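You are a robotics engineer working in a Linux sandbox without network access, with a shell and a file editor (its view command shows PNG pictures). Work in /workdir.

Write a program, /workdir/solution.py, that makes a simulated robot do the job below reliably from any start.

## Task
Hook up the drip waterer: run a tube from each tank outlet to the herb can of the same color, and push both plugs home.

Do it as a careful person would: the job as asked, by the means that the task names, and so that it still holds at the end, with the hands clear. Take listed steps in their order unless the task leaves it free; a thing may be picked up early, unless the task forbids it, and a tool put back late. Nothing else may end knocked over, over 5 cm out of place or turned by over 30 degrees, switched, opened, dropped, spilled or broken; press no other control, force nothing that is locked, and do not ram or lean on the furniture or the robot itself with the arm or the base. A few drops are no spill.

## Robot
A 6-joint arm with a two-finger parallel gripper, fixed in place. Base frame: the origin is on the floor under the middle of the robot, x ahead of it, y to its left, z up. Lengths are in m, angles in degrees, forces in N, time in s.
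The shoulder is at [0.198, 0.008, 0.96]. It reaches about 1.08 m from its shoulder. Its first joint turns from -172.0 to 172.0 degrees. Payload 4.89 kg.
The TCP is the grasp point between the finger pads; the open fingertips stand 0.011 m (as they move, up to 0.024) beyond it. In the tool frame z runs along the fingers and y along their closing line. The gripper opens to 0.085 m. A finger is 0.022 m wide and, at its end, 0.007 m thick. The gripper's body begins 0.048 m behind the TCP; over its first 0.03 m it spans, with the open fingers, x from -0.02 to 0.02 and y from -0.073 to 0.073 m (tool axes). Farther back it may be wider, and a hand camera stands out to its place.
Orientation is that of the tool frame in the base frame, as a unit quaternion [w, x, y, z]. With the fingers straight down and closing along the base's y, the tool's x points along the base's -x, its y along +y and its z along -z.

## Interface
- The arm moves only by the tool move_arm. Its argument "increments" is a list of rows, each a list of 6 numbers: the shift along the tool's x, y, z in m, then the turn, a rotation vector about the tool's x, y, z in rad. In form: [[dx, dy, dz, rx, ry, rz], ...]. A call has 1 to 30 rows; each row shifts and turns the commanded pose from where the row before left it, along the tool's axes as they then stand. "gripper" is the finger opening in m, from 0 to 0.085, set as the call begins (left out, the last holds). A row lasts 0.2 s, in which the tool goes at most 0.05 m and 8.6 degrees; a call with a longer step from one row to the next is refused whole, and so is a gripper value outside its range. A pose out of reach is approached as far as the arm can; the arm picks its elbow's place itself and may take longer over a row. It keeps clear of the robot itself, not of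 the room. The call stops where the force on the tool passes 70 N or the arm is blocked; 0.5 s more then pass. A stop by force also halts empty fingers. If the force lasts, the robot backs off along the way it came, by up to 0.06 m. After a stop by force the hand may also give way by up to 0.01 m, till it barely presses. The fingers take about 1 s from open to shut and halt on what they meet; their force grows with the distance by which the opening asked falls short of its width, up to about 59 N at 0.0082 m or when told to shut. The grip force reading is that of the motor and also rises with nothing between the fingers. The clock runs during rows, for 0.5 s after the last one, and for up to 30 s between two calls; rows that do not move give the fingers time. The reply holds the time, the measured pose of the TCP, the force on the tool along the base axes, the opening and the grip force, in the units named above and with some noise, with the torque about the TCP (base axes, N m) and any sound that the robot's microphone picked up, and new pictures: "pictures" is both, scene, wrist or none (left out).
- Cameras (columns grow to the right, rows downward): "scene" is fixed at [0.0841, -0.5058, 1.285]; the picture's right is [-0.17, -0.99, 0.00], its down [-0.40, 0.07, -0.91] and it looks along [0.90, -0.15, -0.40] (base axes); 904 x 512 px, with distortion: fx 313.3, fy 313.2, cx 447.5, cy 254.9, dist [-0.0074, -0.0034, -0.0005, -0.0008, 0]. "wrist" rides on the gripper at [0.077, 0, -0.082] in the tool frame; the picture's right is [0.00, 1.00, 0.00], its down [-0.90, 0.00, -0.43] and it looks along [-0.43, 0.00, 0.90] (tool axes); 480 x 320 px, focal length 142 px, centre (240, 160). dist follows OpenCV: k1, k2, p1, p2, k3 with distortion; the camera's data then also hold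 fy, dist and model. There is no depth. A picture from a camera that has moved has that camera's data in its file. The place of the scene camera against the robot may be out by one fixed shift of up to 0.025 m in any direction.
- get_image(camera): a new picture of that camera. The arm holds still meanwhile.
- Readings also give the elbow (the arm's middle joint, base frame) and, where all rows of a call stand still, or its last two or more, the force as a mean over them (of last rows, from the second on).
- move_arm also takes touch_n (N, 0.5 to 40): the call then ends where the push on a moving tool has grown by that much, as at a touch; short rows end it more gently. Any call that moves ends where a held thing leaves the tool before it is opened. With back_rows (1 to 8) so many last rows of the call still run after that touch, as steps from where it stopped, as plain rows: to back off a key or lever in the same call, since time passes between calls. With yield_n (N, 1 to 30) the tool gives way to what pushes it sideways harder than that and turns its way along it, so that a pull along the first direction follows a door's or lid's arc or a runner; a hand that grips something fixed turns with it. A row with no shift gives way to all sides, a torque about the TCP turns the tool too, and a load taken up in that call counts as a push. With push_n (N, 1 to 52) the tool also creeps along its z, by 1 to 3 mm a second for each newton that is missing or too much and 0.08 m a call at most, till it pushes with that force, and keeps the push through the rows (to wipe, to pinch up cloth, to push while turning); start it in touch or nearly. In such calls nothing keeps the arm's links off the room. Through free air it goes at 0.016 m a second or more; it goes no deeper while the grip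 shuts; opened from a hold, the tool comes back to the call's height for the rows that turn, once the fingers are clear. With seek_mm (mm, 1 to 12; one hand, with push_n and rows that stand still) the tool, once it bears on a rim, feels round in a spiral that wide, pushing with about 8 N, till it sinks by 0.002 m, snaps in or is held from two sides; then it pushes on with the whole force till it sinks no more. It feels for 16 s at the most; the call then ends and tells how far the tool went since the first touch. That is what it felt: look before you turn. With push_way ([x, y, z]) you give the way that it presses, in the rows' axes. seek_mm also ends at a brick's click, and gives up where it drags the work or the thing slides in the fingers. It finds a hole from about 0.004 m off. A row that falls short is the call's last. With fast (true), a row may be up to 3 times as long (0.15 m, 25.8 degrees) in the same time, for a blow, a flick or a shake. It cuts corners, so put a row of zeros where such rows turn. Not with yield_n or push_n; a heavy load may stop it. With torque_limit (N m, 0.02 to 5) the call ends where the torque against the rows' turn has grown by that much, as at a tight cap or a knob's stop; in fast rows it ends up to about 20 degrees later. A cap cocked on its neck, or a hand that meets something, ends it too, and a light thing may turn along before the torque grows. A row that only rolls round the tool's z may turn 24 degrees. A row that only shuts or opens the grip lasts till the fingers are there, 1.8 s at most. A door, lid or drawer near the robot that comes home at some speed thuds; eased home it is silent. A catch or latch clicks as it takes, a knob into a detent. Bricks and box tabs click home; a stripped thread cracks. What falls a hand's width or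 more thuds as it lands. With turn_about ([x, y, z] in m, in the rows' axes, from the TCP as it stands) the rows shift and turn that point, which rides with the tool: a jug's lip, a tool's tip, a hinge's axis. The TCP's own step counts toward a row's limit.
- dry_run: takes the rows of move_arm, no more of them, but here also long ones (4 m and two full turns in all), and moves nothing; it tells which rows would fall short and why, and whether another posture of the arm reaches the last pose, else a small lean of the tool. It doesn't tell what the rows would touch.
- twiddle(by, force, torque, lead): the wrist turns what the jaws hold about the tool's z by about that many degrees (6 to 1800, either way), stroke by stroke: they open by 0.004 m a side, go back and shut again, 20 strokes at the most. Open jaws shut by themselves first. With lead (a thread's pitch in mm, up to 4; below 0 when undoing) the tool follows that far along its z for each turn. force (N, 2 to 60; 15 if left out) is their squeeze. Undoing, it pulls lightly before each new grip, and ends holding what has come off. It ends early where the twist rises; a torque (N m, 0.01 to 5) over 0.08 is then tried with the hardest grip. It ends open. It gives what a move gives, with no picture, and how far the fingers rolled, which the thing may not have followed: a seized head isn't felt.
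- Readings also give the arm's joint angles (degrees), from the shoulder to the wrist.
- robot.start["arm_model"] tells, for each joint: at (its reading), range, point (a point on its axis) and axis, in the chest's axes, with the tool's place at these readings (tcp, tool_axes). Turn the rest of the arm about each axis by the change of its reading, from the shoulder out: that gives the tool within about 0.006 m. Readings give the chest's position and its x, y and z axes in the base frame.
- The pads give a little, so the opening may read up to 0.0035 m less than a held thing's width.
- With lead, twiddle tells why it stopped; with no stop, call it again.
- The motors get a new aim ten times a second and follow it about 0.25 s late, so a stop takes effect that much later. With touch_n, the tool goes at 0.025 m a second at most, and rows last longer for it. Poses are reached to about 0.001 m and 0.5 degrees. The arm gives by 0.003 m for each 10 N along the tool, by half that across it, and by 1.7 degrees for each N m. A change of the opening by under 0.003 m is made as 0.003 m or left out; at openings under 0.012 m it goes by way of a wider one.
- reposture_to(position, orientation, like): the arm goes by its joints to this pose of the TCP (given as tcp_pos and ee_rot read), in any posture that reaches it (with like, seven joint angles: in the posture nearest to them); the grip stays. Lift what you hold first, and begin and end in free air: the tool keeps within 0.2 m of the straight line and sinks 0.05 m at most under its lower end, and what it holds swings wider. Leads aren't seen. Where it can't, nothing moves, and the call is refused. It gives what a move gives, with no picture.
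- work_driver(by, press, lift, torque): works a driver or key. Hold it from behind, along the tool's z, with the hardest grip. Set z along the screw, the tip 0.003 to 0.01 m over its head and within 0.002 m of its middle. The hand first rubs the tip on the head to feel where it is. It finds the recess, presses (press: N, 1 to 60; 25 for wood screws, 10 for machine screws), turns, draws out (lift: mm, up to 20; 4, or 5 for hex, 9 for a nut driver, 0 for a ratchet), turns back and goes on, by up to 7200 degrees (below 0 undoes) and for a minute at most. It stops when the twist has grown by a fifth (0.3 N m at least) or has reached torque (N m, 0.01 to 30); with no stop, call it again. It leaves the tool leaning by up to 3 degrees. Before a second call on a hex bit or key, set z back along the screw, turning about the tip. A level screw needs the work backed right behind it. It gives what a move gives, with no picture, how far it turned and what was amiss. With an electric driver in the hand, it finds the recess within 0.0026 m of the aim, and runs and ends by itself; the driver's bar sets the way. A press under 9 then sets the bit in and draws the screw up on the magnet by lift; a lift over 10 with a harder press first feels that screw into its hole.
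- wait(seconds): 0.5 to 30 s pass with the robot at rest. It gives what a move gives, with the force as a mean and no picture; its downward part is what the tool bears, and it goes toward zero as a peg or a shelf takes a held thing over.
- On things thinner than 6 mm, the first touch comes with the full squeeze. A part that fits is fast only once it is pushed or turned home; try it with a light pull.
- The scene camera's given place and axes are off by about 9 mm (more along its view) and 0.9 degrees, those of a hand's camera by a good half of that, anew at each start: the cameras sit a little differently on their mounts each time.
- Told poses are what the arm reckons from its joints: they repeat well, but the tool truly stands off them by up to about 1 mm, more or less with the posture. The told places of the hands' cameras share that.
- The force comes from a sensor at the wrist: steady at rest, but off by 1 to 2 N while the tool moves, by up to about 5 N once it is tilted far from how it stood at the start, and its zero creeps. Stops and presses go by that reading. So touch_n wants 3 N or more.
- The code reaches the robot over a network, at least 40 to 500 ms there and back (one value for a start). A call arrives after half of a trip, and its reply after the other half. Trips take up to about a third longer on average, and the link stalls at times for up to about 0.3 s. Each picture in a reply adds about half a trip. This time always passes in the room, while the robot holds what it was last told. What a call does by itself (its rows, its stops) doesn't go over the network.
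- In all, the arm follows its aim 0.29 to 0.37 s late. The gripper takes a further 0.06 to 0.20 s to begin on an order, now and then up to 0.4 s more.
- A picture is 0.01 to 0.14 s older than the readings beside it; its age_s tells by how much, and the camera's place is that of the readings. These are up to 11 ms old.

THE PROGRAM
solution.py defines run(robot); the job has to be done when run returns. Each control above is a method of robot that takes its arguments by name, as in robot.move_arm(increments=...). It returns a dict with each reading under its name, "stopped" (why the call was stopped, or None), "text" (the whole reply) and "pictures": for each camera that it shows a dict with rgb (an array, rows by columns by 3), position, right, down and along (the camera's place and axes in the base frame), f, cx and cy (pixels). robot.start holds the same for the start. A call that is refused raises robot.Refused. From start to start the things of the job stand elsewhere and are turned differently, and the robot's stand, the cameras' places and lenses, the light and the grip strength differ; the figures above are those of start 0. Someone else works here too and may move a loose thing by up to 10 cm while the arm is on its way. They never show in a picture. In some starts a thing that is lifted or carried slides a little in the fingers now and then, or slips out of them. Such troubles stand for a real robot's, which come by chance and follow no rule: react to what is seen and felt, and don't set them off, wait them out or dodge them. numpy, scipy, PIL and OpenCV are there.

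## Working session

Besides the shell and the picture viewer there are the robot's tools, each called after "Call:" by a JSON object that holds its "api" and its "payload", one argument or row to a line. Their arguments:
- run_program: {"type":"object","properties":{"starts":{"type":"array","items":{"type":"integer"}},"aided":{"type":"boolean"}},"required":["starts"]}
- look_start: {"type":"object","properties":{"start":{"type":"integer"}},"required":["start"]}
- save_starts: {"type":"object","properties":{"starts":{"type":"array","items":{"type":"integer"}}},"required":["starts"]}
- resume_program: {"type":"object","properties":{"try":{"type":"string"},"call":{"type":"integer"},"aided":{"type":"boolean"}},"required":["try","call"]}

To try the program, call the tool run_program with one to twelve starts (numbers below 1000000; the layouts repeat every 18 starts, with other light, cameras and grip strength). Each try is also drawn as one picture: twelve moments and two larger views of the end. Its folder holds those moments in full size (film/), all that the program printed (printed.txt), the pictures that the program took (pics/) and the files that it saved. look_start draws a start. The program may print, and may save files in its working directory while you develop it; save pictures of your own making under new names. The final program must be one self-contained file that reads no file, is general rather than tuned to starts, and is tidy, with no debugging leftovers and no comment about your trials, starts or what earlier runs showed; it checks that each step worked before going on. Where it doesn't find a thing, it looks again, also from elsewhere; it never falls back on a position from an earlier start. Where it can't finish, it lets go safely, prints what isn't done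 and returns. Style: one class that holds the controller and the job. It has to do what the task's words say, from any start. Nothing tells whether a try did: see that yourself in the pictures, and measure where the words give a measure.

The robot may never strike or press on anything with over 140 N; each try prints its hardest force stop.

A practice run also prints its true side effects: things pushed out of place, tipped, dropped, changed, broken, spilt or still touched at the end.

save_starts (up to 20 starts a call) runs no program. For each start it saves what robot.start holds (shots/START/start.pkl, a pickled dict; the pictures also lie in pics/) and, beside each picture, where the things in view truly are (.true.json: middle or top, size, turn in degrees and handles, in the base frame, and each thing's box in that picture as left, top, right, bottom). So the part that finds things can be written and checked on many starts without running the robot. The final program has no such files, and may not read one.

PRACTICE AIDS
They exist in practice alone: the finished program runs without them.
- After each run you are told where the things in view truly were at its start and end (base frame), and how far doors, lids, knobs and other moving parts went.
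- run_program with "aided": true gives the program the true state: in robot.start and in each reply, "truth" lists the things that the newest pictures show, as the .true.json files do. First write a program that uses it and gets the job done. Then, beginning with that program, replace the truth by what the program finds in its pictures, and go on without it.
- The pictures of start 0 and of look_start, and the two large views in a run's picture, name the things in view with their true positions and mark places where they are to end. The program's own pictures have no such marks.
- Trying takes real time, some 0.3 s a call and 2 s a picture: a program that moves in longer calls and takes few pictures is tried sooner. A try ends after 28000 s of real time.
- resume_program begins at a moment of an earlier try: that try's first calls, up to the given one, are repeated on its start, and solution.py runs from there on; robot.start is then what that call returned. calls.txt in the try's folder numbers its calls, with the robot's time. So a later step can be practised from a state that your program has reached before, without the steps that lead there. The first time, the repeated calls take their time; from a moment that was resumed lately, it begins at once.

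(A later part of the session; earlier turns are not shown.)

```bash
cd /workdir && cat dev/parts/00_head.py dev/parts/10_motion.py dev/parts/20_camera.py
```

```text
"""Hooks up the drip waterer: one tube from each herb can to the tank outlet of the same colour.

Places on the waterer are given as (ahead, right, up): from the table top under the middle of the cans' row of
sockets, as seen by someone who faces the sockets. A hand pose is (ahead, right, up, turn, tilt, roll): the middle and
heading of a plug between the fingertips, how far the hand leans back from it, and how far it is rolled about it.
"""
from types import SimpleNamespace as Rec

import cv2
import numpy as np
from scipy import ndimage
from scipy.optimize import least_squares, linear_sum_assignment
from scipy.spatial import cKDTree
from scipy.spatial.distance import cdist
from scipy.spatial.transform import Rotation

rad = np.radians
UP = np.array([0.0, 0.0, 1.0])
STILL = [0.0] * 6
AHEAD, RIGHT, HEIGHT, TURN, TILT, ROLL = range(6)

# The waterer. Sockets 0 to 6 are those of the cans, 7 to 13 those of the tank, each row from left to right.
SOCKETS = 7
PITCH = 0.064
RAIL_HEIGHT, RAIL_HALF = 0.034, 0.232
TANK_RISE, TANK_SETBACK = 0.124, 0.100
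BODY = [((0, -RAIL_HALF, 0), (0.1, RAIL_HALF, 0.056)), ((0.012, -0.225, 0), (0.1, 0.225, 0.125)),
        ((TANK_SETBACK, -0.24, 0), (0.22, 0.24, 0.2))]
RING_OUTER, RING_INNER, RING_HOLE = 0.0143, 0.0078, 0.003

# The tubes and their plugs.
TUBE_LENGTH, TUBE_RADIUS = 0.345, 0.0025
PLUG_RADIUS = 0.0075
PLUG_HALF, PLUG_NOSE, PLUG_BODY = 0.022, 0.0113, (-0.0142, 0.0108)

# The hand and its ways.
FINGER_HALF, FINGER_THICKNESS, FINGER_REACH = 0.011, 0.007, 0.0235
HOVER, STANDOFF = 0.035, 0.02
AISLE = -0.15

# The map of the table top.
TABLE_FRONT, TABLE_LEFT, TABLE_RIGHT = -0.283, -0.40, 0.45
CELL = 0.0015
MAP_FROM, MAP_TO = np.array([-0.39, -0.51]), np.array([0.16, 0.51])
LEVEL_STEP = 0.003
LEVELS = TUBE_RADIUS + LEVEL_STEP * np.arange(22)

# Tracing tubes: the length of a step, and the cost of leaving a plug without a partner.
STRIDE = 0.004
ALONE = 35


class DripWatererJob:
    def __init__(self, robot):
        self.robot = robot
        self.mount = np.zeros(6)
        self.frame = None
        self.table = None
        self.outlet_of = {}
        self.filled = set()
        self.pose = None
        self.strangers = []
        self.flanks = {-1, 1}
        self.moves_in_a_row = 0
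        self.setbacks = []
        self.note(robot.start)
        self.arm = self.measure_arm(robot.start)

    # Geometry

    @staticmethod
    def heading(yaw):
        return np.array([np.cos(yaw), np.sin(yaw), 0.0])

    @staticmethod
    def unit(turn):
        return np.stack([np.cos(turn), np.sin(turn)], -1)

    @staticmethod
    def wrap(angle):
        return (angle + np.pi) % (2 * np.pi) - np.pi

    def leaning(self, yaw, tilt):
        """The tool's axes when it faces along yaw with the fingertips tilted forward."""
        z = self.heading(yaw) * np.sin(tilt) - UP * np.cos(tilt)
        y = self.heading(yaw + np.pi / 2)
        return np.column_stack([np.cross(y, z), y, z])

    def waterer_axes(self):
        return np.column_stack([self.heading(self.frame[3]), self.heading(self.frame[3] - np.pi / 2), UP])

    def spot(self, ahead, right, up):
        place = np.stack(np.broadcast_arrays(ahead, right, up - RAIL_HEIGHT), -1)
        return self.frame[:3] + place @ self.waterer_axes().T

    def local(self, points):
        return (points - self.frame[:3]) @ self.waterer_axes() + RAIL_HEIGHT * UP

    def sockets(self, frame=None):
        x, y, z, yaw, pitch, setback, rise = self.frame if frame is None else frame
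        steps = np.arange(SOCKETS) - SOCKETS // 2
        rail = np.array([x, y, z]) + steps[:, None] * pitch * self.heading(yaw - np.pi / 2)
        return np.concatenate([rail, rail + setback * self.heading(yaw) + rise * UP])

    def seat(self, socket):
        """Where the middle of a plug is when it is home in this socket."""
        return self.local(self.sockets()[socket]) - [PLUG_NOSE, 0, 0]

    def tool_at(self, pose):
        """The TCP's place and the tool's axes for a hand pose. The fingers clear the table and the socket's face."""
        ahead, right, up, turn, tilt, roll = pose
        yaw = self.frame[3] - turn
        axes = self.leaning(yaw, tilt)
        tip = ((PLUG_NOSE - 0.0045 - FINGER_HALF * np.cos(tilt)) * self.heading(yaw)
               + (0.0015 + FINGER_HALF * np.sin(tilt) - PLUG_RADIUS) * UP)
        rolled = Rotation.from_rotvec(roll * self.heading(yaw)).as_matrix()
        return self.spot(ahead, right, up) + rolled @ (tip - FINGER_REACH * axes[:, 2]), rolled @ axes

    @staticmethod
    def changed(pose, **values):
        pose = np.array(pose, float)
        for name, value in values.items():
            pose[("ahead", "right", "up", "turn", "tilt", "roll").index(name)] = value
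        return pose

    # Moving the arm

    def note(self, reply):
        w, x, y, z = reply["ee_rot"]
        self.pos = np.array(reply["tcp_pos"], float)
        self.axes = Rotation.from_quat([x, y, z, w]).as_matrix()
        self.force = np.array(reply.get("mean force", reply["force"]), float)
        self.gap = reply["finger_gap"]
        return reply

    @staticmethod
    def measure_arm(start):
        model = start["arm_model"]
        point, axis = np.array(model["point"]), np.array(model["axis"])

        def across(a, b):
            return np.linalg.norm(np.cross(point[b] - point[a], axis[1]))

        return Rec(base=start["chest position"] + point[0], length=across(1, 3) + across(3, 4),
                   offset=(point[5] - point[0]) @ axis[1], wrist=abs((point[6] - point[5]) @ axis[5]),
                   hand=(model["tcp"] - point[5]) @ axis[6])

    def posture(self, pos, axes):
        """The first joint's angle for this tool pose, and how much of the arm's length is left to spare."""
        wrist = pos - self.arm.hand * axes[:, 2] - self.arm.base
        pan = np.arctan2(wrist[1], wrist[0]) - np.arcsin(min(self.arm.offset / np.hypot(*wrist[:2]), 1.0))
        normal = self.heading(pan + np.pi / 2)
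        link = np.cross(axes[:, 2], normal)
        stretch = wrist - self.arm.offset * normal - self.arm.wrist * link / np.linalg.norm(link)
        return pan, self.arm.length - np.linalg.norm(stretch)

    def reachable(self, pose, spare=0.012):
        pan, left = self.posture(*self.tool_at(pose))
        return left > spare and abs(self.wrap(self.frame[3] - pan) - pose[TURN]) < rad(160)

    def within_reach(self, pose):
        inward = self.local(self.arm.base)[:2] - pose[:2]
        pose = np.array(pose, float)
        for _ in range(30):
            if self.posture(*self.tool_at(pose))[1] > 0.012:
                break
            pose[:2] += 0.01 * inward / np.linalg.norm(inward)
        return pose

    def run_rows(self, rows, pictures="none", **options):
        while True:
            part, rows = rows[:30], rows[30:]
            reply = self.note(self.robot.move_arm(increments=part, pictures="none" if rows else pictures, **options))
            if reply["stopped"] or not rows:
                return reply

    def rows_through(self, stations, step):
        rows, pos, axes = [], self.pos, self.axes
        for next_pos, next_axes in stations:
            shift, turn = next_pos - pos, Rotation.from_matrix(axes.T @ next_axes).as_rotvec()
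            count = max(1, int(np.ceil(max(np.linalg.norm(shift) / step, np.linalg.norm(turn) / rad(8.4)))))
            for i in range(count):
                facing = axes @ Rotation.from_rotvec(turn * i / count).as_matrix()
                rows.append((np.r_[facing.T @ shift, turn] / count).tolist())
            pos, axes = next_pos, next_axes
        return rows

    def move(self, pos, axes, step=0.04, rest=0, **options):
        return self.run_rows(self.rows_through([(pos, axes)], step) + [STILL] * rest, **options)

    def travel(self, *poses, step=0.03, rest=0, **options):
        """Takes the hand through these poses; after a stop, self.pose is where it got to."""
        path = [self.pose]
        for pose in poses:
            change = pose - path[-1]
            count = int(np.ceil(max(np.linalg.norm(change[:3]) / step, np.linalg.norm(change[3:]) / rad(7), 1e-6)))
            path += list(np.linspace(path[-1], pose, count + 1)[1:])
        stations = [self.tool_at(pose) for pose in path]
        reply = self.run_rows(self.rows_through(stations[1:], 0.048) + [STILL] * rest, **options)
        self.pose = path[-1]
        if reply["stopped"]:
            nearest = np.argmin([np.linalg.norm(pos - self.pos) + 0.05 * np.linalg.norm(axes - self.axes)
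                                 for pos, axes in stations])
            self.pose = path[nearest] + np.r_[(self.pos - stations[nearest][0]) @ self.waterer_axes(), 0, 0, 0]
            self.say("STOPPED", self.pose, self.force, reply["stopped"][:60])
        return reply

    def nudge(self, shift, rows=1, rest=0, **options):
        """Shifts the commanded pose by (ahead, right, up), whatever the load on the hand."""
        row = np.r_[self.axes.T @ self.waterer_axes() @ shift / rows, 0, 0, 0].tolist()
        self.pose = self.pose + np.r_[shift, 0, 0, 0]
        return self.run_rows([row] * rows + [STILL] * rest, **options)

    def set_fingers(self, opening, **options):
        return self.run_rows([STILL] * 4, gripper=opening, **options)

    # Cameras

    def view_of(self, reply, camera="wrist"):
        picture = reply["pictures"][camera]
        axes = Rotation.from_matrix(np.column_stack([picture[name] for name in ("right", "down", "along")]))
        return Rec(rgb=np.float32(picture["rgb"]), told_pos=np.array(picture["position"], float),
                   told_axes=axes.as_matrix(), f=picture["f"], centre=np.array([picture["cx"], picture["cy"]]),
                   on_hand=camera == "wrist")

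    def look_from(self, pos, axes):
        return self.view_after(self.move(pos, axes, rest=2, pictures="wrist"))

    def view_after(self, reply):
        if "wrist" not in reply.get("pictures", {}):
            reply = self.robot.get_image(camera="wrist")
        return self.view_of(reply)

    def camera(self, view, mount=None):
        if not view.on_hand:
            return view.told_pos, view.told_axes
        mount = self.mount if mount is None else mount
        return view.told_pos + view.told_axes @ mount[:3], view.told_axes @ Rotation.from_rotvec(mount[3:6]).as_matrix()

    def project(self, view, points, mount=None):
        pos, axes = self.camera(view, mount)
        local = (points - pos) @ axes
        return view.centre + view.f * local[..., :2] / np.maximum(local[..., 2:], 1e-4)

    def on_level(self, view, pixels, height):
        pos, axes = self.camera(view)
        flat = (np.asarray(pixels, float) - view.centre) / view.f
        ray = np.concatenate([flat, np.ones_like(flat[..., :1])], -1) @ axes.T
        return pos + ray * ((height - pos[2]) / np.minimum(ray[..., 2:], -1e-3))

    def sample(self, view, points, image=None, outside=0.0):
        pixels = np.float32(np.clip(self.project(view, points), -1e4, 1e4))
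        return cv2.remap(view.rgb if image is None else image, pixels[..., 0], pixels[..., 1], cv2.INTER_LINEAR,
                         borderMode=cv2.BORDER_CONSTANT, borderValue=(outside,) * 3)
```

```bash
cd /workdir && cat dev/parts/30_survey.py
```

```text
    # Finding the waterer

    @staticmethod
    def teal(rgb):
        hue, sat, val = cv2.split(cv2.cvtColor(np.float32(rgb) / 255, cv2.COLOR_RGB2HSV))
        return (hue > 155) & (hue < 192) & (sat > 0.25) & (val > 0.2)

    def teal_spots(self, view, height):
        count, _, stats, middles = cv2.connectedComponentsWithStats(np.uint8(self.teal(view.rgb)))
        spots = self.on_level(view, middles[1:], height)
        pos, _ = self.camera(view)
        area = stats[1:, cv2.CC_STAT_AREA] * np.sum((spots - pos) ** 2, 1) / view.f ** 2
        keep = (stats[1:, cv2.CC_STAT_AREA] >= 4) & (area > 5e-5) & (area < 4e-3) & (np.hypot(*spots[:, :2].T) < 1.2)
        return spots[keep]

    @staticmethod
    def densest(spots, reach=0.33):
        near = np.linalg.norm(spots[:, None] - spots[None], axis=2) < reach
        middle = spots[near[np.argmax(near.sum(1))]].mean(0)
        return spots[np.linalg.norm(spots - middle, axis=1) < reach + 0.05]

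    def plug_level(self, views, middle):
        xs = np.arange(-0.4, 0.4, 0.004)
        grid = np.stack([*np.meshgrid(xs + middle[0], xs + middle[1]), np.zeros((len(xs),) * 2)], -1)
        masks = [np.float32(self.teal(v.rgb)) for v in views]
        levels = np.arange(middle[2] - 0.15, middle[2] + 0.15, 0.002)
        scores = []
        for level in levels:
            a, b = (self.sample(v, grid + level * UP, m) for v, m in zip(views, masks))
            scores.append((a * b).sum() / np.sqrt((a * a).sum() * (b * b).sum() + 1e-9))
        return levels[np.argmax(scores)], max(scores)

    def ring_candidates(self, view, middle, yaw, height):
        side, depth = np.meshgrid(np.arange(-0.42, 0.42, 0.002), np.arange(-0.08, 0.24, 0.002))
        grid = middle * [1, 1, 0] + height * UP + depth[..., None] * self.heading(yaw) + side[..., None] * self.heading(yaw + np.pi / 2)
        best = np.zeros(side.shape, np.float32)
        for facing in yaw + rad(np.array([-24, -8, 8, 24])):
            left = self.heading(facing + np.pi / 2)
            def circle(radius, count):
                return np.stack([self.sample(view, grid + radius * (np.cos(a) * left + np.sin(a) * UP))
                                 for a in np.arange(count) * 2 * np.pi / count])
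            paint = circle(0.011, 10)
            face = np.concatenate([circle(0.0175, 10), circle(0.0045, 4)])
            contrast = np.linalg.norm(paint.mean(0) - face.mean(0), axis=-1)
            spread = np.sqrt(paint.var(0).sum(-1) + face.var(0).sum(-1))
            best = np.maximum(best, contrast / (spread + 8))
        peaks = (best == ndimage.maximum_filter(best, 11)) & (best > 0.45)
        order = np.argsort(-best[peaks])[:40]
        return grid[peaks][order], best[peaks][order]

    def fit_row(self, points, weights, yaw):
        best = (0, None, None, 0)
        steps = np.arange(SOCKETS) - SOCKETS // 2
        for a in points:
            for b in points:
                apart = np.linalg.norm(b - a)
                n = round(apart / PITCH)
                facing = np.arctan2(*(b - a)[1::-1]) + np.pi / 2
                if not 2 <= n < SOCKETS or abs(apart / n - PITCH) > 0.004 or abs(self.wrap(facing - yaw)) > rad(50):
                    continue
                for first in range(SOCKETS - n):
                    row = a + (steps - steps[first])[:, None] * (b - a) / n
                    miss = np.linalg.norm(row[:, None] - points[None], axis=2)
                    hit = miss.min(1) < 0.007
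                    score = np.minimum(weights[miss.argmin(1)], 1.0)[hit].sum()
                    if score > best[0]:
                        best = (score, row.mean(0), facing, hit.sum())
        return best

    def find_ring(self, view, guess, reach):
        cell = 0.0005
        half = int(0.0185 / cell)
        ticks = np.arange(-half - int(reach / cell), half + int(reach / cell) + 1) * cell
        right = self.heading(self.frame[3] - np.pi / 2)
        grid = guess + ticks[None, :, None] * right + ticks[:, None, None] * UP
        patch = self.sample(view, grid)
        radius = np.hypot(*np.mgrid[-half:half + 1, -half:half + 1]) * cell
        window = np.float32((radius < half * cell) & (radius > RING_HOLE + 0.001))
        window /= window.sum()
        ring = np.clip((RING_OUTER - radius) / 0.0015 + 0.5, 0, 1) * np.clip((radius - RING_INNER) / 0.0015 + 0.5, 0, 1)
        ring -= (ring * window).sum()
        ring /= np.sqrt((ring ** 2 * window).sum())
        def slide(image, kernel):
            return cv2.filter2D(image, -1, np.float32(kernel))[half:-half, half:-half]
        match = (slide(patch, ring * window) ** 2).sum(-1)
        variance = (slide(patch ** 2, window) - slide(patch, window) ** 2).sum(-1)
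        score = match / (variance + 20)
        i, j = np.unravel_index(np.argmax(score), score.shape)
        if min(i, j) == 0 or max(i, j) == len(score) - 1:
            return None
        def vertex(a, b, c):
            return 0.5 * (a - c) / (a - 2 * b + c)
        offset = np.array([vertex(*score[i, j - 1:j + 2]), vertex(*score[i - 1:i + 2, j])]) * cell
        place = grid[i + half, j + half] + offset[0] * right + offset[1] * UP
        cut = patch[i:i + 2 * half + 1, j:j + 2 * half + 1]
        return Rec(place=place, pixel=self.project(view, place), score=float(score[i, j]),
                   paint=np.median(cut[(radius > 0.009) & (radius < 0.013)], 0), face=np.median(cut[(radius > 0.016) & (window > 0)], 0))

    def rings_in(self, view, reach):
        found = {}
        size = np.array(view.rgb.shape[1::-1])
        for index, guess in enumerate(self.sockets()):
            pixel = self.project(view, guess)
            if np.all(pixel > 12) and np.all(pixel < size - 12):
                ring = self.find_ring(view, guess, reach)
                if ring and ring.score > 0.55:
                    found[index] = ring
        return found

    def adjust(self, views, reach):
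        seen = [self.rings_in(view, reach) for view in views]
        model = np.array([PITCH, TANK_SETBACK, TANK_RISE])
        def misses(x):
            places = self.sockets(x[6:])
            return np.concatenate([(self.project(view, places[list(rings)], x[:6]) - [r.pixel for r in rings.values()]).ravel()
                                   for view, rings in zip(views, seen) if rings])
        def cost(x):
            return np.r_[misses(x) / 0.3, x[:3] / 0.006, x[3:6] / 0.012, (x[10:] - model) / [0.001, 0.004, 0.004]]
        fit = least_squares(cost, np.r_[self.mount, self.frame], loss="soft_l1", x_scale=0.001)
        self.mount, self.frame = fit.x[:6], fit.x[6:]
        return seen, misses(fit.x)

    def survey(self):
        start = self.robot.start
        spots = np.concatenate([self.teal_spots(self.view_of(start, name), 0.75) for name in ("scene", "wrist")])
        middle = self.densest(spots).mean(0)
        yaw = np.arctan2(middle[1], middle[0])
        height = 1.1
        views = [self.look_from((middle + side * self.heading(yaw + np.pi / 2)) * [1, 1, 0] + height * UP, self.leaning(yaw, 0))
                 for side in (0.08, -0.08)]
        level, agreement = self.plug_level(views, middle)
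        self.table = level - PLUG_RADIUS
        spots = self.densest(np.concatenate([self.teal_spots(v, level) for v in views]))
        middle = spots.mean(0)
        across = np.linalg.svd((spots - middle)[:, :2])[2][1]
        across = across * np.sign(across @ middle[:2])
        yaw = np.arctan2(across[1], across[0])
        view = self.look_from(middle - 0.06 * self.heading(yaw) + 0.21 * UP, self.leaning(yaw, rad(30)))
        points, weights = self.ring_candidates(view, middle, yaw, self.table + RAIL_HEIGHT)
        score, centre, facing, hits = self.fit_row(points, weights, yaw)
        self.say("row", score, centre, np.degrees(facing), hits)
        self.frame = np.r_[centre, facing, PITCH, TANK_SETBACK, TANK_RISE]
        views = [view]
        for ahead, right, up, turn, tilt in [(-0.10, 0.0, 0.154, 0, 30), (-0.07, -0.14, 0.124, -25, 20), (-0.03, -0.13, 0.204, 15, 0),
                                             (-0.01, -0.10, 0.194, -10, 35), (-0.01, 0.10, 0.194, 10, 35),
                                             (-0.03, 0.13, 0.204, -15, 0), (-0.07, 0.14, 0.124, 25, 20), (-0.05, 0.0, 0.094, 0, 5)]:
            views.append(self.look_from(self.spot(ahead, right, up), self.leaning(facing + rad(turn), rad(tilt))))
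        for reach in (0.012, 0.006, 0.003):
            seen, misses = self.adjust(views, reach)
        self.say("adjust", [len(s) for s in seen], np.sqrt(np.mean(misses ** 2)), self.mount * 1e3, self.frame)
        self.table = self.frame[2] - RAIL_HEIGHT
        self.match_colours(seen)
        self.pose = np.array([AISLE, 0, 0.15, 0, rad(4), 0])
        self.move(*self.tool_at(self.pose))

    def match_colours(self, seen):
        """Pairs each can with the tank outlet whose ring is painted most like its own."""
        paint = np.array([np.median([np.log((rings[i].paint + 10) / (rings[i].face + 10)) for rings in seen if i in rings], 0)
                          for i in range(2 * SOCKETS)])
        cans, outlets = (row - row.mean(0) for row in (paint[:SOCKETS], paint[SOCKETS:]))
        unlike = np.sum((cans[:, None] / cans.std() - outlets[None] / outlets.std()) ** 2, -1)
        self.outlet_of = {int(can): SOCKETS + int(outlet) for can, outlet in zip(*linear_sum_assignment(unlike))}
        self.say("colours", self.outlet_of, np.sort(unlike, 1)[:, :2].T)
```

```bash
cd /workdir && cat dev/parts/40_table.py
```

```text
    # Reading the table top

    def develop(self, view):
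        """Adds to a view how teal each pixel is, how much it looks like a thin dark line, and where that can be told."""
        ahead, right = np.meshgrid(np.arange(-0.26, -0.02, 0.01), np.arange(-0.36, 0.37, 0.01))
        seen = self.sample(view, self.spot(ahead, right, 0)).reshape(-1, 3)
        seen = seen[seen.min(1) > max(0.6 * np.percentile(seen.min(1), 98), 20)]
        white = np.median(seen, 0) if len(seen) > 20 else np.percentile(view.rgb, 85, axis=(0, 1))
        rgb = view.rgb / np.float32(white)
        red, green, blue = np.moveaxis(cv2.GaussianBlur(rgb, (0, 0), 0.5), -1, 0)
        chroma = np.minimum(green, blue) - red - 1.2 * np.abs(green - blue)
        view.teal = np.float32(np.clip(chroma / (0.26 * np.maximum(green, 0.55)) - 0.15, 0, 1))
        shade = rgb.max(-1)
        hand = np.uint8(shade < 0.42)
        hand[:len(hand) // 2 + 10] = 0
        _, labels = cv2.connectedComponents(cv2.morphologyEx(hand, cv2.MORPH_OPEN, np.ones((7, 7), np.uint8)))
        hidden = np.isin(labels, labels[-1][labels[-1] > 0])
        view.open = cv2.erode(np.float32(~hidden), np.ones((5, 5), np.uint8))
        flat = cv2.GaussianBlur(self.lay_flat(view, shade, 0.0), (0, 0), 1.0)
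        flat = cv2.morphologyEx(flat, cv2.MORPH_CLOSE, np.ones((13, 13), np.uint8))
        ground = cv2.warpPerspective(flat, self.map_to_picture(view, 0.0), shade.shape[::-1])
        view.lit = view.open * np.float32(ground > 0.42)
        view.dark = np.float32(np.clip((ground - shade) / np.maximum(0.75 * ground - 0.15, 0.25), 0, 1)) * view.lit
        return view

    @staticmethod
    def map_grid():
        return np.meshgrid(*(np.arange(low, high, CELL) for low, high in zip(MAP_FROM, MAP_TO)), indexing="ij")

    @staticmethod
    def read(layer, places):
        """A map's values at places (ahead, right), or those of a stack of maps at (ahead, right, up)."""
        places = np.asarray(places)
        index = (places.reshape(-1, layer.ndim) - np.r_[MAP_FROM, LEVELS[0]][:layer.ndim]) / [CELL, CELL, LEVEL_STEP][:layer.ndim]
        return ndimage.map_coordinates(layer, index.T, order=1, mode="nearest").reshape(places.shape[:-1])

    def map_to_picture(self, view, up):
        pos, axes = self.camera(view)
        lens = np.array([[view.f, 0, view.centre[0]], [0, view.f, view.centre[1]], [0, 0, 1]])
        return lens @ axes.T @ np.column_stack([*(CELL * self.waterer_axes().T[1::-1]), self.spot(*MAP_FROM, up) - pos])

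    def lay_flat(self, view, image, up):
        """A view's image as a map of the level that lies this far over the table."""
        size = tuple(np.int32(np.ceil((MAP_TO - MAP_FROM) / CELL))[::-1])
        return cv2.warpPerspective(image, self.map_to_picture(view, up), size, flags=cv2.INTER_LINEAR | cv2.WARP_INVERSE_MAP)

    def weigh(self, views):
        """Adds to each view how sharply it shows each cell of the map, or that the waterer hides it."""
        grid = np.stack([*self.map_grid(), np.full_like(self.map_grid()[0], PLUG_RADIUS)], -1)
        beside = np.abs(grid[..., RIGHT]) > RAIL_HALF
        for view in views:
            eye = self.local(self.camera(view)[0])
            view.sharp = np.float32((0.25 * eye[HEIGHT] / np.sum((grid - eye) ** 2, -1)) ** 3)
            for box in BODY:
                spans = (np.array(box)[:, None] - eye) / (grid[beside] - eye)
                enters, leaves = spans.min(0).max(-1), spans.max(0).min(-1)
                view.sharp[beside] *= (enters > leaves) | (enters > 1) | (leaves < 0)

    def blend(self, views, image, mask, up, unseen=0.0):
        """What the views agree on for one level: their images laid flat, each counting as much as it is sharp."""
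        total, weight = 1e-4 * unseen, 1e-4
        for view in views:
            share = view.sharp * (self.lay_flat(view, mask(view), up) > 0.99)
            total, weight = total + share * self.lay_flat(view, image(view), up), weight + share
        return total / weight

    def find_plugs(self, views):
        """The plugs that lie about: a teal body with a dark tip before it and a black tube behind it."""
        ahead, right = self.map_grid()
        on_table = ((ahead < -0.006) | (np.abs(right) > RAIL_HALF + 0.005)) & (np.abs(right) < 0.46)
        turns = rad(np.arange(0, 360, 6))
        along, across = self.unit(turns), self.unit(turns + np.pi / 2)
        centres, fits = [], []
        for up in PLUG_RADIUS + np.array([0, 0.005, 0.011, 0.018])[:1 if len(views) == 1 else 4]:
            teal = self.blend(views, lambda view: view.teal, lambda view: view.open, up)
            dark = self.blend(views, lambda view: view.dark, lambda view: view.open, up)
            core = (cv2.blur(teal, (5, 5)) > 0.6) & on_table
            places = np.stack([ahead[core], right[core]], -1)

            def mean(layer, lengthwise, sideways):
                return np.mean([self.read(layer, places[:, None] + u * along + v * across)
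                                for u in lengthwise for v in sideways], 0)

            centres.append(np.c_[places, np.full(len(places), up)])
            fits.append(mean(teal, (-0.009, -0.003, 0.003, 0.009), (-0.005, 0, 0.005))
                        + 0.35 * mean(dark, (-0.016, -0.019), (-0.002, 0.002)) + 0.3 * mean(dark, (-0.024, -0.029, -0.034, -0.039), (0,))
                        + 0.15 * mean(dark, (0.018,), (0,)) - 0.1 * mean(dark, (0.028, 0.033), (0,))
                        - 0.15 * mean(teal, (-0.006, 0.006), (-0.012, 0.012)) - 0.3 * mean(teal, (-0.017, 0.019), (-0.004, 0.004))
                        - 10 * (up - PLUG_RADIUS))
        centres, fit = np.concatenate(centres), np.concatenate(fits)
        centres, ups = centres[:, :2], centres[:, 2]
        plugs = []
        while fit.size and fit.max() > 0.85 and len(plugs) < 2 * SOCKETS - len(self.filled):
            i, k = np.unravel_index(np.argmax(fit), fit.shape)
            near = (np.linalg.norm(centres - centres[i], axis=1) < 0.006) & (ups == ups[i])
            share = np.where(near[:, None] & (along @ along[k] > 0.95), np.maximum(fit - fit[i, k] + 0.08, 0), 0)
            way = share.sum(0) @ along
            plugs.append(Rec(at=share.sum(1) @ centres / share.sum(), turn=np.arctan2(way[1], way[0]), up=ups[i], fit=fit[i, k]))
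            eye = np.average([self.local(self.camera(view)[0]) for view in views], 0,
                             [self.read(view.sharp, centres[i]) for view in views])
            slant = (ups - ups[i])[:, None] * (centres[i] - eye[:2]) / eye[2]
            for reach in (-0.005, 0, 0.005):
                offset = (centres + slant)[:, None] + reach * along - centres[i]
                fit[np.hypot(np.maximum(np.abs(offset @ along[k]) - 0.006, 0), offset @ across[k]) < 0.0115] = 0
        return plugs

    def follow(self, chart, plug):
        """Follows the tube from a plug to a little past its middle, in all likely ways at once.

        Gives, for each step, the states (ahead, right, up, heading, length, cost) and the state before each.
        """
        bends, climbs = (x.ravel() for x in np.meshgrid(rad(np.array([0, -5, 5, -11, 11, -18, 18, -27, 27])), [0, -0.002, 0.002]))
        tail = plug.at - PLUG_HALF * self.unit(plug.turn)
        state = np.array([[*(tail + side * self.unit(plug.turn + np.pi / 2)), plug.up + lift, plug.turn + np.pi, 0,
                           (side / 0.003) ** 2 + (lift / 0.005) ** 2]
                          for side in (-0.002, 0, 0.002) for lift in (-0.004, -0.002, 0, 0.002, 0.004, 0.008)])
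        history = [(state, np.zeros(len(state), int))]
        for n in range(1, int((TUBE_LENGTH / 2 + 0.04) / STRIDE)):
            parent = np.repeat(np.arange(len(state)), len(bends))
            bend, climb = np.tile(bends, len(state)), np.tile(climbs, len(state))
            state = state[parent]
            state[:, 3] += bend
            state[:, :2] += STRIDE * self.unit(state[:, 3])
            state[:, 2] += climb
            state[:, 4] += np.hypot(STRIDE, climb)
            supple = rad(14 + 16 * np.exp(-((state[:, 4] - TUBE_LENGTH / 2) / 0.035) ** 2))
            state[:, 5] += (self.read(chart, state[:, :3]) * min(n / 4, 1) + (bend / supple) ** 2 + 100 * np.abs(climb)
                            + 10 * (state[:, 2] < 0.001))
            order = np.argsort(state[:, 5])[:6000]
            cells = np.round(state[order, :3] / [CELL, CELL, 0.004]) @ [1e9, 1e6, 1e3] + np.round(state[order, 3] / rad(8)) % 360
            keep = order[np.sort(np.unique(cells, return_index=True)[1])[:700]]
            state = state[keep]
            history.append((state, parent[keep]))
        return history

    def trace_tubes(self, chart, plugs):
        """For any two plugs that may share a tube, how unlikely that is and its course; for each plug, its tube's start."""
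        histories = [self.follow(chart, plug) for plug in plugs]
        half = round(TUBE_LENGTH / 2 / STRIDE)

        def meeting_point(state, side):
            return np.c_[state[:, :3] / 0.004, side * self.unit(state[:, 3]) / rad(25),
                         side * (state[:, 4] - TUBE_LENGTH / 2) / 0.012, np.sqrt(state[:, 5]) * (side > 0)]

        def course(history, n, i):
            places = []
            for state, parents in history[n::-1]:
                places.append(state[i, :3])
                i = parents[i]
            return np.array(places)

        routes = {}
        for i, history in enumerate(histories):
            names = [(n, k) for n in range(half - 10, len(history)) for k in range(len(history[n][0]))]
            tree = cKDTree(meeting_point(np.concatenate([state for state, _ in history[half - 10:]]), 1))
            for j, other in enumerate(histories):
                state = other[half - 1][0]
                apart, found = tree.query(meeting_point(state, -1), distance_upper_bound=np.sqrt(2 * ALONE))
                k = np.argmin(apart ** 2 + state[:, 5])
                cost = apart[k] ** 2 + state[k, 5]
                if i != j and cost < routes.get((i, j), (2 * ALONE,))[0]:
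                    way = np.concatenate([course(history, *names[found[k]])[::-1], course(other, half - 1, k)[1:]])
                    routes[i, j], routes[j, i] = (cost, way), (cost, way[::-1])
        stubs = [course(history, half - 10, 0)[::-1] for history in histories]
        return {pair: route for pair, route in routes.items() if pair[0] < pair[1]}, stubs

    @staticmethod
    def pair_up(count, routes):
        """The likely ways to pair the plugs, best first, as (cost, pairs). No two tubes can share a stretch."""
        def shared(one, other):
            return max(np.sum(cdist(one * [1, 1, 0.6], other * [1, 1, 0.6]).min(1) < 0.0025) - 4, 0) * 0.8

        clash = {(p, q): shared(routes[p][1], routes[q][1]) for p in routes for q in routes if p[0] < q[0]}
        ways = [(0.0, [], tuple(range(count)))]
        least = [min([ALONE] + [cost / 2 for pair, (cost, _) in routes.items() if i in pair]) for i in range(count)]
        for first in range(count):
            grown = [way for way in ways if first not in way[2]]
            for cost, pairs, left in ways:
                if first in left:
                    grown.append((cost + ALONE, pairs, left[1:]))
                    grown += [(cost + routes[first, other][0] + sum(clash[pair, (first, other)] for pair in pairs),
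                               pairs + [(first, other)], tuple(k for k in left[1:] if k != other))
                              for other in left if (first, other) in routes]
            ways = sorted(grown, key=lambda way: way[0] + sum(least[k] for k in way[2]))[:400]
        return [way[:2] for way in ways]

    def measure_heights(self, views, course):
        """Sets a course's heights to those at which the views agree best on the dark line."""
        way = np.gradient(ndimage.gaussian_filter1d(course[:, :2], 1.5, axis=0, mode="nearest"), axis=0)
        normal = np.c_[self.unit(np.arctan2(way[:, 1], way[:, 0]) + np.pi / 2), np.zeros(len(way))]
        lifts, sides = np.arange(-0.006, 0.0061, 0.0005), np.arange(-0.007, 0.0071, 0.001)
        sight = course - self.local(np.mean([self.camera(view)[0] for view in views], 0))
        sight[:, 1] = 0
        points = (course[:, None, None] + lifts[:, None, None] * (sight / sight[:, 2:])[:, None, None]
                  + sides[:, None] * normal[:, None, None])
        world = self.spot(*np.moveaxis(points.reshape(len(course), -1, 3), -1, 0))
        darks = np.array([self.sample(view, world, view.dark) for view in views])
        weights = np.array([self.read(view.sharp, course[:, :2])[:, None] * self.sample(view, world, view.lit).min(1)[:, None]
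                            for view in views]) + 1e-9
        mean = (weights * darks).sum(0) / weights.sum(0)
        misfit = (weights * (darks - mean) ** 2).sum(0).reshape(points.shape[:-1]).sum(-1)
        misfit = ndimage.gaussian_filter1d(misfit, 2.0, axis=0, mode="nearest") + 2e-3 * (lifts / 0.003) ** 2
        return course + lifts[np.argmin(misfit, 1)][:, None] * sight / sight[:, 2:]

    @staticmethod
    def crossings(one, other):
        """By how much one tube lies higher than the other, at each place where they cross."""
        apart = cdist(one.line[:, :2], other.line[:, :2])
        zones, count = ndimage.label(apart < 0.006)

        def height(tube, middle, gaps):
            near = slice(max(middle - 9, 0), middle + 10)
            return np.average(tube.line[near, 2], weights=(gaps[near] > 0.006) + 0.05)

        rises = []
        for zone in range(1, count + 1):
            i, j = np.int32(ndimage.center_of_mass(zones == zone))
            heights = height(one, i, apart.min(1)), height(other, j, apart.min(0))
            if apart[zones == zone].min() < 0.003 and max(heights) > 0.004:
                rises.append(heights[0] - heights[1])
        return rises

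    def same_place(self, plug, other):
        return np.linalg.norm(plug.at - other.at) < 0.005 and abs(self.wrap(plug.turn - other.turn)) < rad(10)

    def read_table(self, views, can):
        """The loose plugs and their tubes. The plug in the given can's socket, if any, takes part too."""
        self.weigh(views)
        loose = self.find_plugs(views)
        seated = [] if can is None else [Rec(at=self.seat(can)[:2], turn=0.0, up=RAIL_HEIGHT)]
        plugs = seated + loose
        chart = np.stack([self.blend(views, lambda view: np.minimum(2.5 * (1 - view.dark) ** 2, 2.5 - 2 * view.teal),
                                     lambda view: view.lit, up, unseen=0.7) for up in LEVELS], -1)
        routes, stubs = self.trace_tubes(chart, plugs)
        for (i, j), (cost, course) in routes.items():
            if seated and i == 0:
                cost += sum(odds for other, odds in self.strangers if self.same_place(other, plugs[j]))
            else:
                cost += 25 * max(np.linalg.norm(plugs[i].at - plugs[j].at) - 0.05, 0)
            routes[i, j] = cost, course
        ways = self.pair_up(len(plugs), routes)
        total, pairs = ways[0]
        for i, plug in enumerate(plugs):
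            plug.partner, plug.course, plug.doubt = None, stubs[i], 1.0
            plug.odds = [(other, min([cost - total for cost, way in ways if (min(i, j), max(i, j)) in way] + [25]))
                         for j, other in enumerate(plugs) if j != i]
        tubes = []
        for i, j in pairs:
            doubt = max([np.exp((total - cost) / 6) for cost, way in ways if (i, j) not in way] + [0])
            course = self.measure_heights(views, routes[i, j][1])
            for one, other, way in ((i, j, course), (j, i, course[::-1])):
                plugs[one].partner, plugs[one].course, plugs[one].doubt = plugs[other], way, doubt
                plugs[one].cost = routes[i, j][0]
            tubes.append(Rec(ends=[plugs[i], plugs[j]]))
        tubes += [Rec(ends=[plug]) for plug in plugs if plug.partner is None]
        for tube in tubes:
            axes = [[[*(end.at + u * self.unit(end.turn)), end.up] for u in np.arange(0.02, -0.02, -STRIDE)] for end in tube.ends]
            tube.line = np.concatenate([axes[0], tube.ends[0].course] + [axis[::-1] for axis in axes[1:]])
            for end in tube.ends:
                end.tube = tube
        for tube in tubes:
            rises = [(other, rise) for other in tubes if other is not tube for rise in self.crossings(tube, other)]
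            tube.lies_on = [other for other, rise in rises if rise > -0.0005]
            tube.lies_under = [other for other, rise in rises if rise < 0.0005]
        dark = self.blend(views, lambda view: view.dark, lambda view: view.lit, TUBE_RADIUS + 0.001)
        scene = Rec(loose=loose, seated=(seated or [None])[0], tubes=tubes, dark=dark, views=views)
        self.show(scene)
        return scene

    def sweep(self, stops):
        """Pictures of the table from these stops (ahead, right, up, tilt), beginning on the hand's side."""
        self.to_aisle(0.15)
        views = []
        for ahead, right, up, tilt in stops[::1 if self.pose[RIGHT] < 0 else -1]:
            pose = self.within_reach(np.array([ahead, right, up, 0, rad(tilt), 0]))
            if pose[AHEAD] < AISLE + 0.02 or abs(pose[RIGHT]) > RAIL_HALF + 0.085:
                way = [self.changed(end, ahead=AISLE) for end in (self.pose, pose) if end[AHEAD] > AISLE + 0.02]
                reply = self.travel(*way, pose, step=0.04, rest=2, gripper=0.016, pictures="wrist")
                views.append(self.develop(self.view_after(reply)))
        self.to_aisle()
        return views

    def look_over_table(self, can=None):
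        """Reads the table top; where a plug or its partner is missing, it looks again from elsewhere."""
        stops = [(-0.14, -0.29, 0.15, 8), (-0.18, -0.145, 0.15, 2), (-0.14, 0, 0.15, 8), (-0.18, 0.145, 0.15, 2),
                 (-0.14, 0.29, 0.15, 8)]
        flanks = [[(0.06, side * 0.335, 0.17, 0)] * (side in self.flanks) for side in (-1, 1)]
        views = self.sweep(flanks[0] + stops + flanks[1])
        scene = self.read_table(views, can)
        if len(scene.loose) < 2 * SOCKETS - len(self.filled) or any(len(tube.ends) < 2 for tube in scene.tubes):
            views += self.sweep([(0.0, -0.36, 0.15, 8), (-0.20, -0.35, 0.13, 0), (-0.15, -0.21, 0.11, 14),
                                 (-0.15, -0.07, 0.11, 14), (-0.15, 0.07, 0.11, 14), (-0.15, 0.21, 0.11, 14),
                                 (-0.20, 0.35, 0.13, 0), (0.0, 0.36, 0.15, 8)])
            scene = self.read_table(views, can)
        self.flanks = {np.sign(plug.at[RIGHT]) for plug in scene.loose if plug.at[AHEAD] > -0.03 and abs(plug.at[RIGHT]) > RAIL_HALF}
        return scene

    def measure_plug(self, view, middle, pitches):
        """Fits the outline of a plug that points ahead and should be at this place.

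        Gives how well it fits, its pitch, and how far it is off across the line of sight, with that direction.
        """
        ahead, side = self.waterer_axes().T[:2]
        centre = self.spot(*middle)
        eye, _ = self.camera(view)
        distance = np.linalg.norm(centre - eye)
        sight = (centre - eye) / distance
        across = np.cross(side, sight) / np.linalg.norm(np.cross(side, sight))
        side_on = np.cross(sight, across)
        cell = 0.0004
        patch = self.sample(view, centre + np.arange(-75, 76)[:, None, None] * cell * across
                            + np.arange(-45, 46)[None, :, None] * cell * side_on)
        grey = np.median((patch / np.maximum(patch.mean(-1, keepdims=True), 1))[:, np.r_[:20, -20:0]].reshape(-1, 3), 0)
        red, green, blue = np.moveaxis(patch[:, 22:-22] / np.float32(np.clip(grey, 0.85, 1.15)), -1, 0)
        chroma = np.minimum(green, blue) - red - 0.7 * np.abs(green - blue)
        teal = np.clip(chroma / max(np.percentile(chroma[:, 12:-12], 80), 10), 0, 1)
        rim = self.unit(np.arange(16) * np.pi / 8)
        fits = []
        for pitch in pitches:
            axis = ahead * np.cos(pitch) + UP * np.sin(pitch)
            outline = np.zeros((101, 39), np.float32)
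            for ends, radius, paint in ((PLUG_BODY, PLUG_RADIUS + 0.0002, 1), ((-0.024, PLUG_BODY[0]), 0.004, 0)):
                points = (np.array(ends)[:, None, None] * axis + radius * rim @ [side, np.cross(axis, side)]).reshape(-1, 3)
                flat = np.c_[points @ side_on, points @ across] * (distance / (distance + points @ sight))[:, None]
                cv2.fillConvexPoly(outline, cv2.convexHull(np.int32(np.round((flat / cell + [19, 50]) * 16))), paint, shift=4)
            match = cv2.matchTemplate(teal, cv2.GaussianBlur(outline, (0, 0), 1.8), cv2.TM_CCOEFF_NORMED).max(1)
            fits.append((match.max(), pitch, (np.argmax(match) - 25) * cell))
        score, pitch, offset = max(fits)
        return Rec(score=score, pitch=pitch, offset=offset, way=across @ self.waterer_axes())
```

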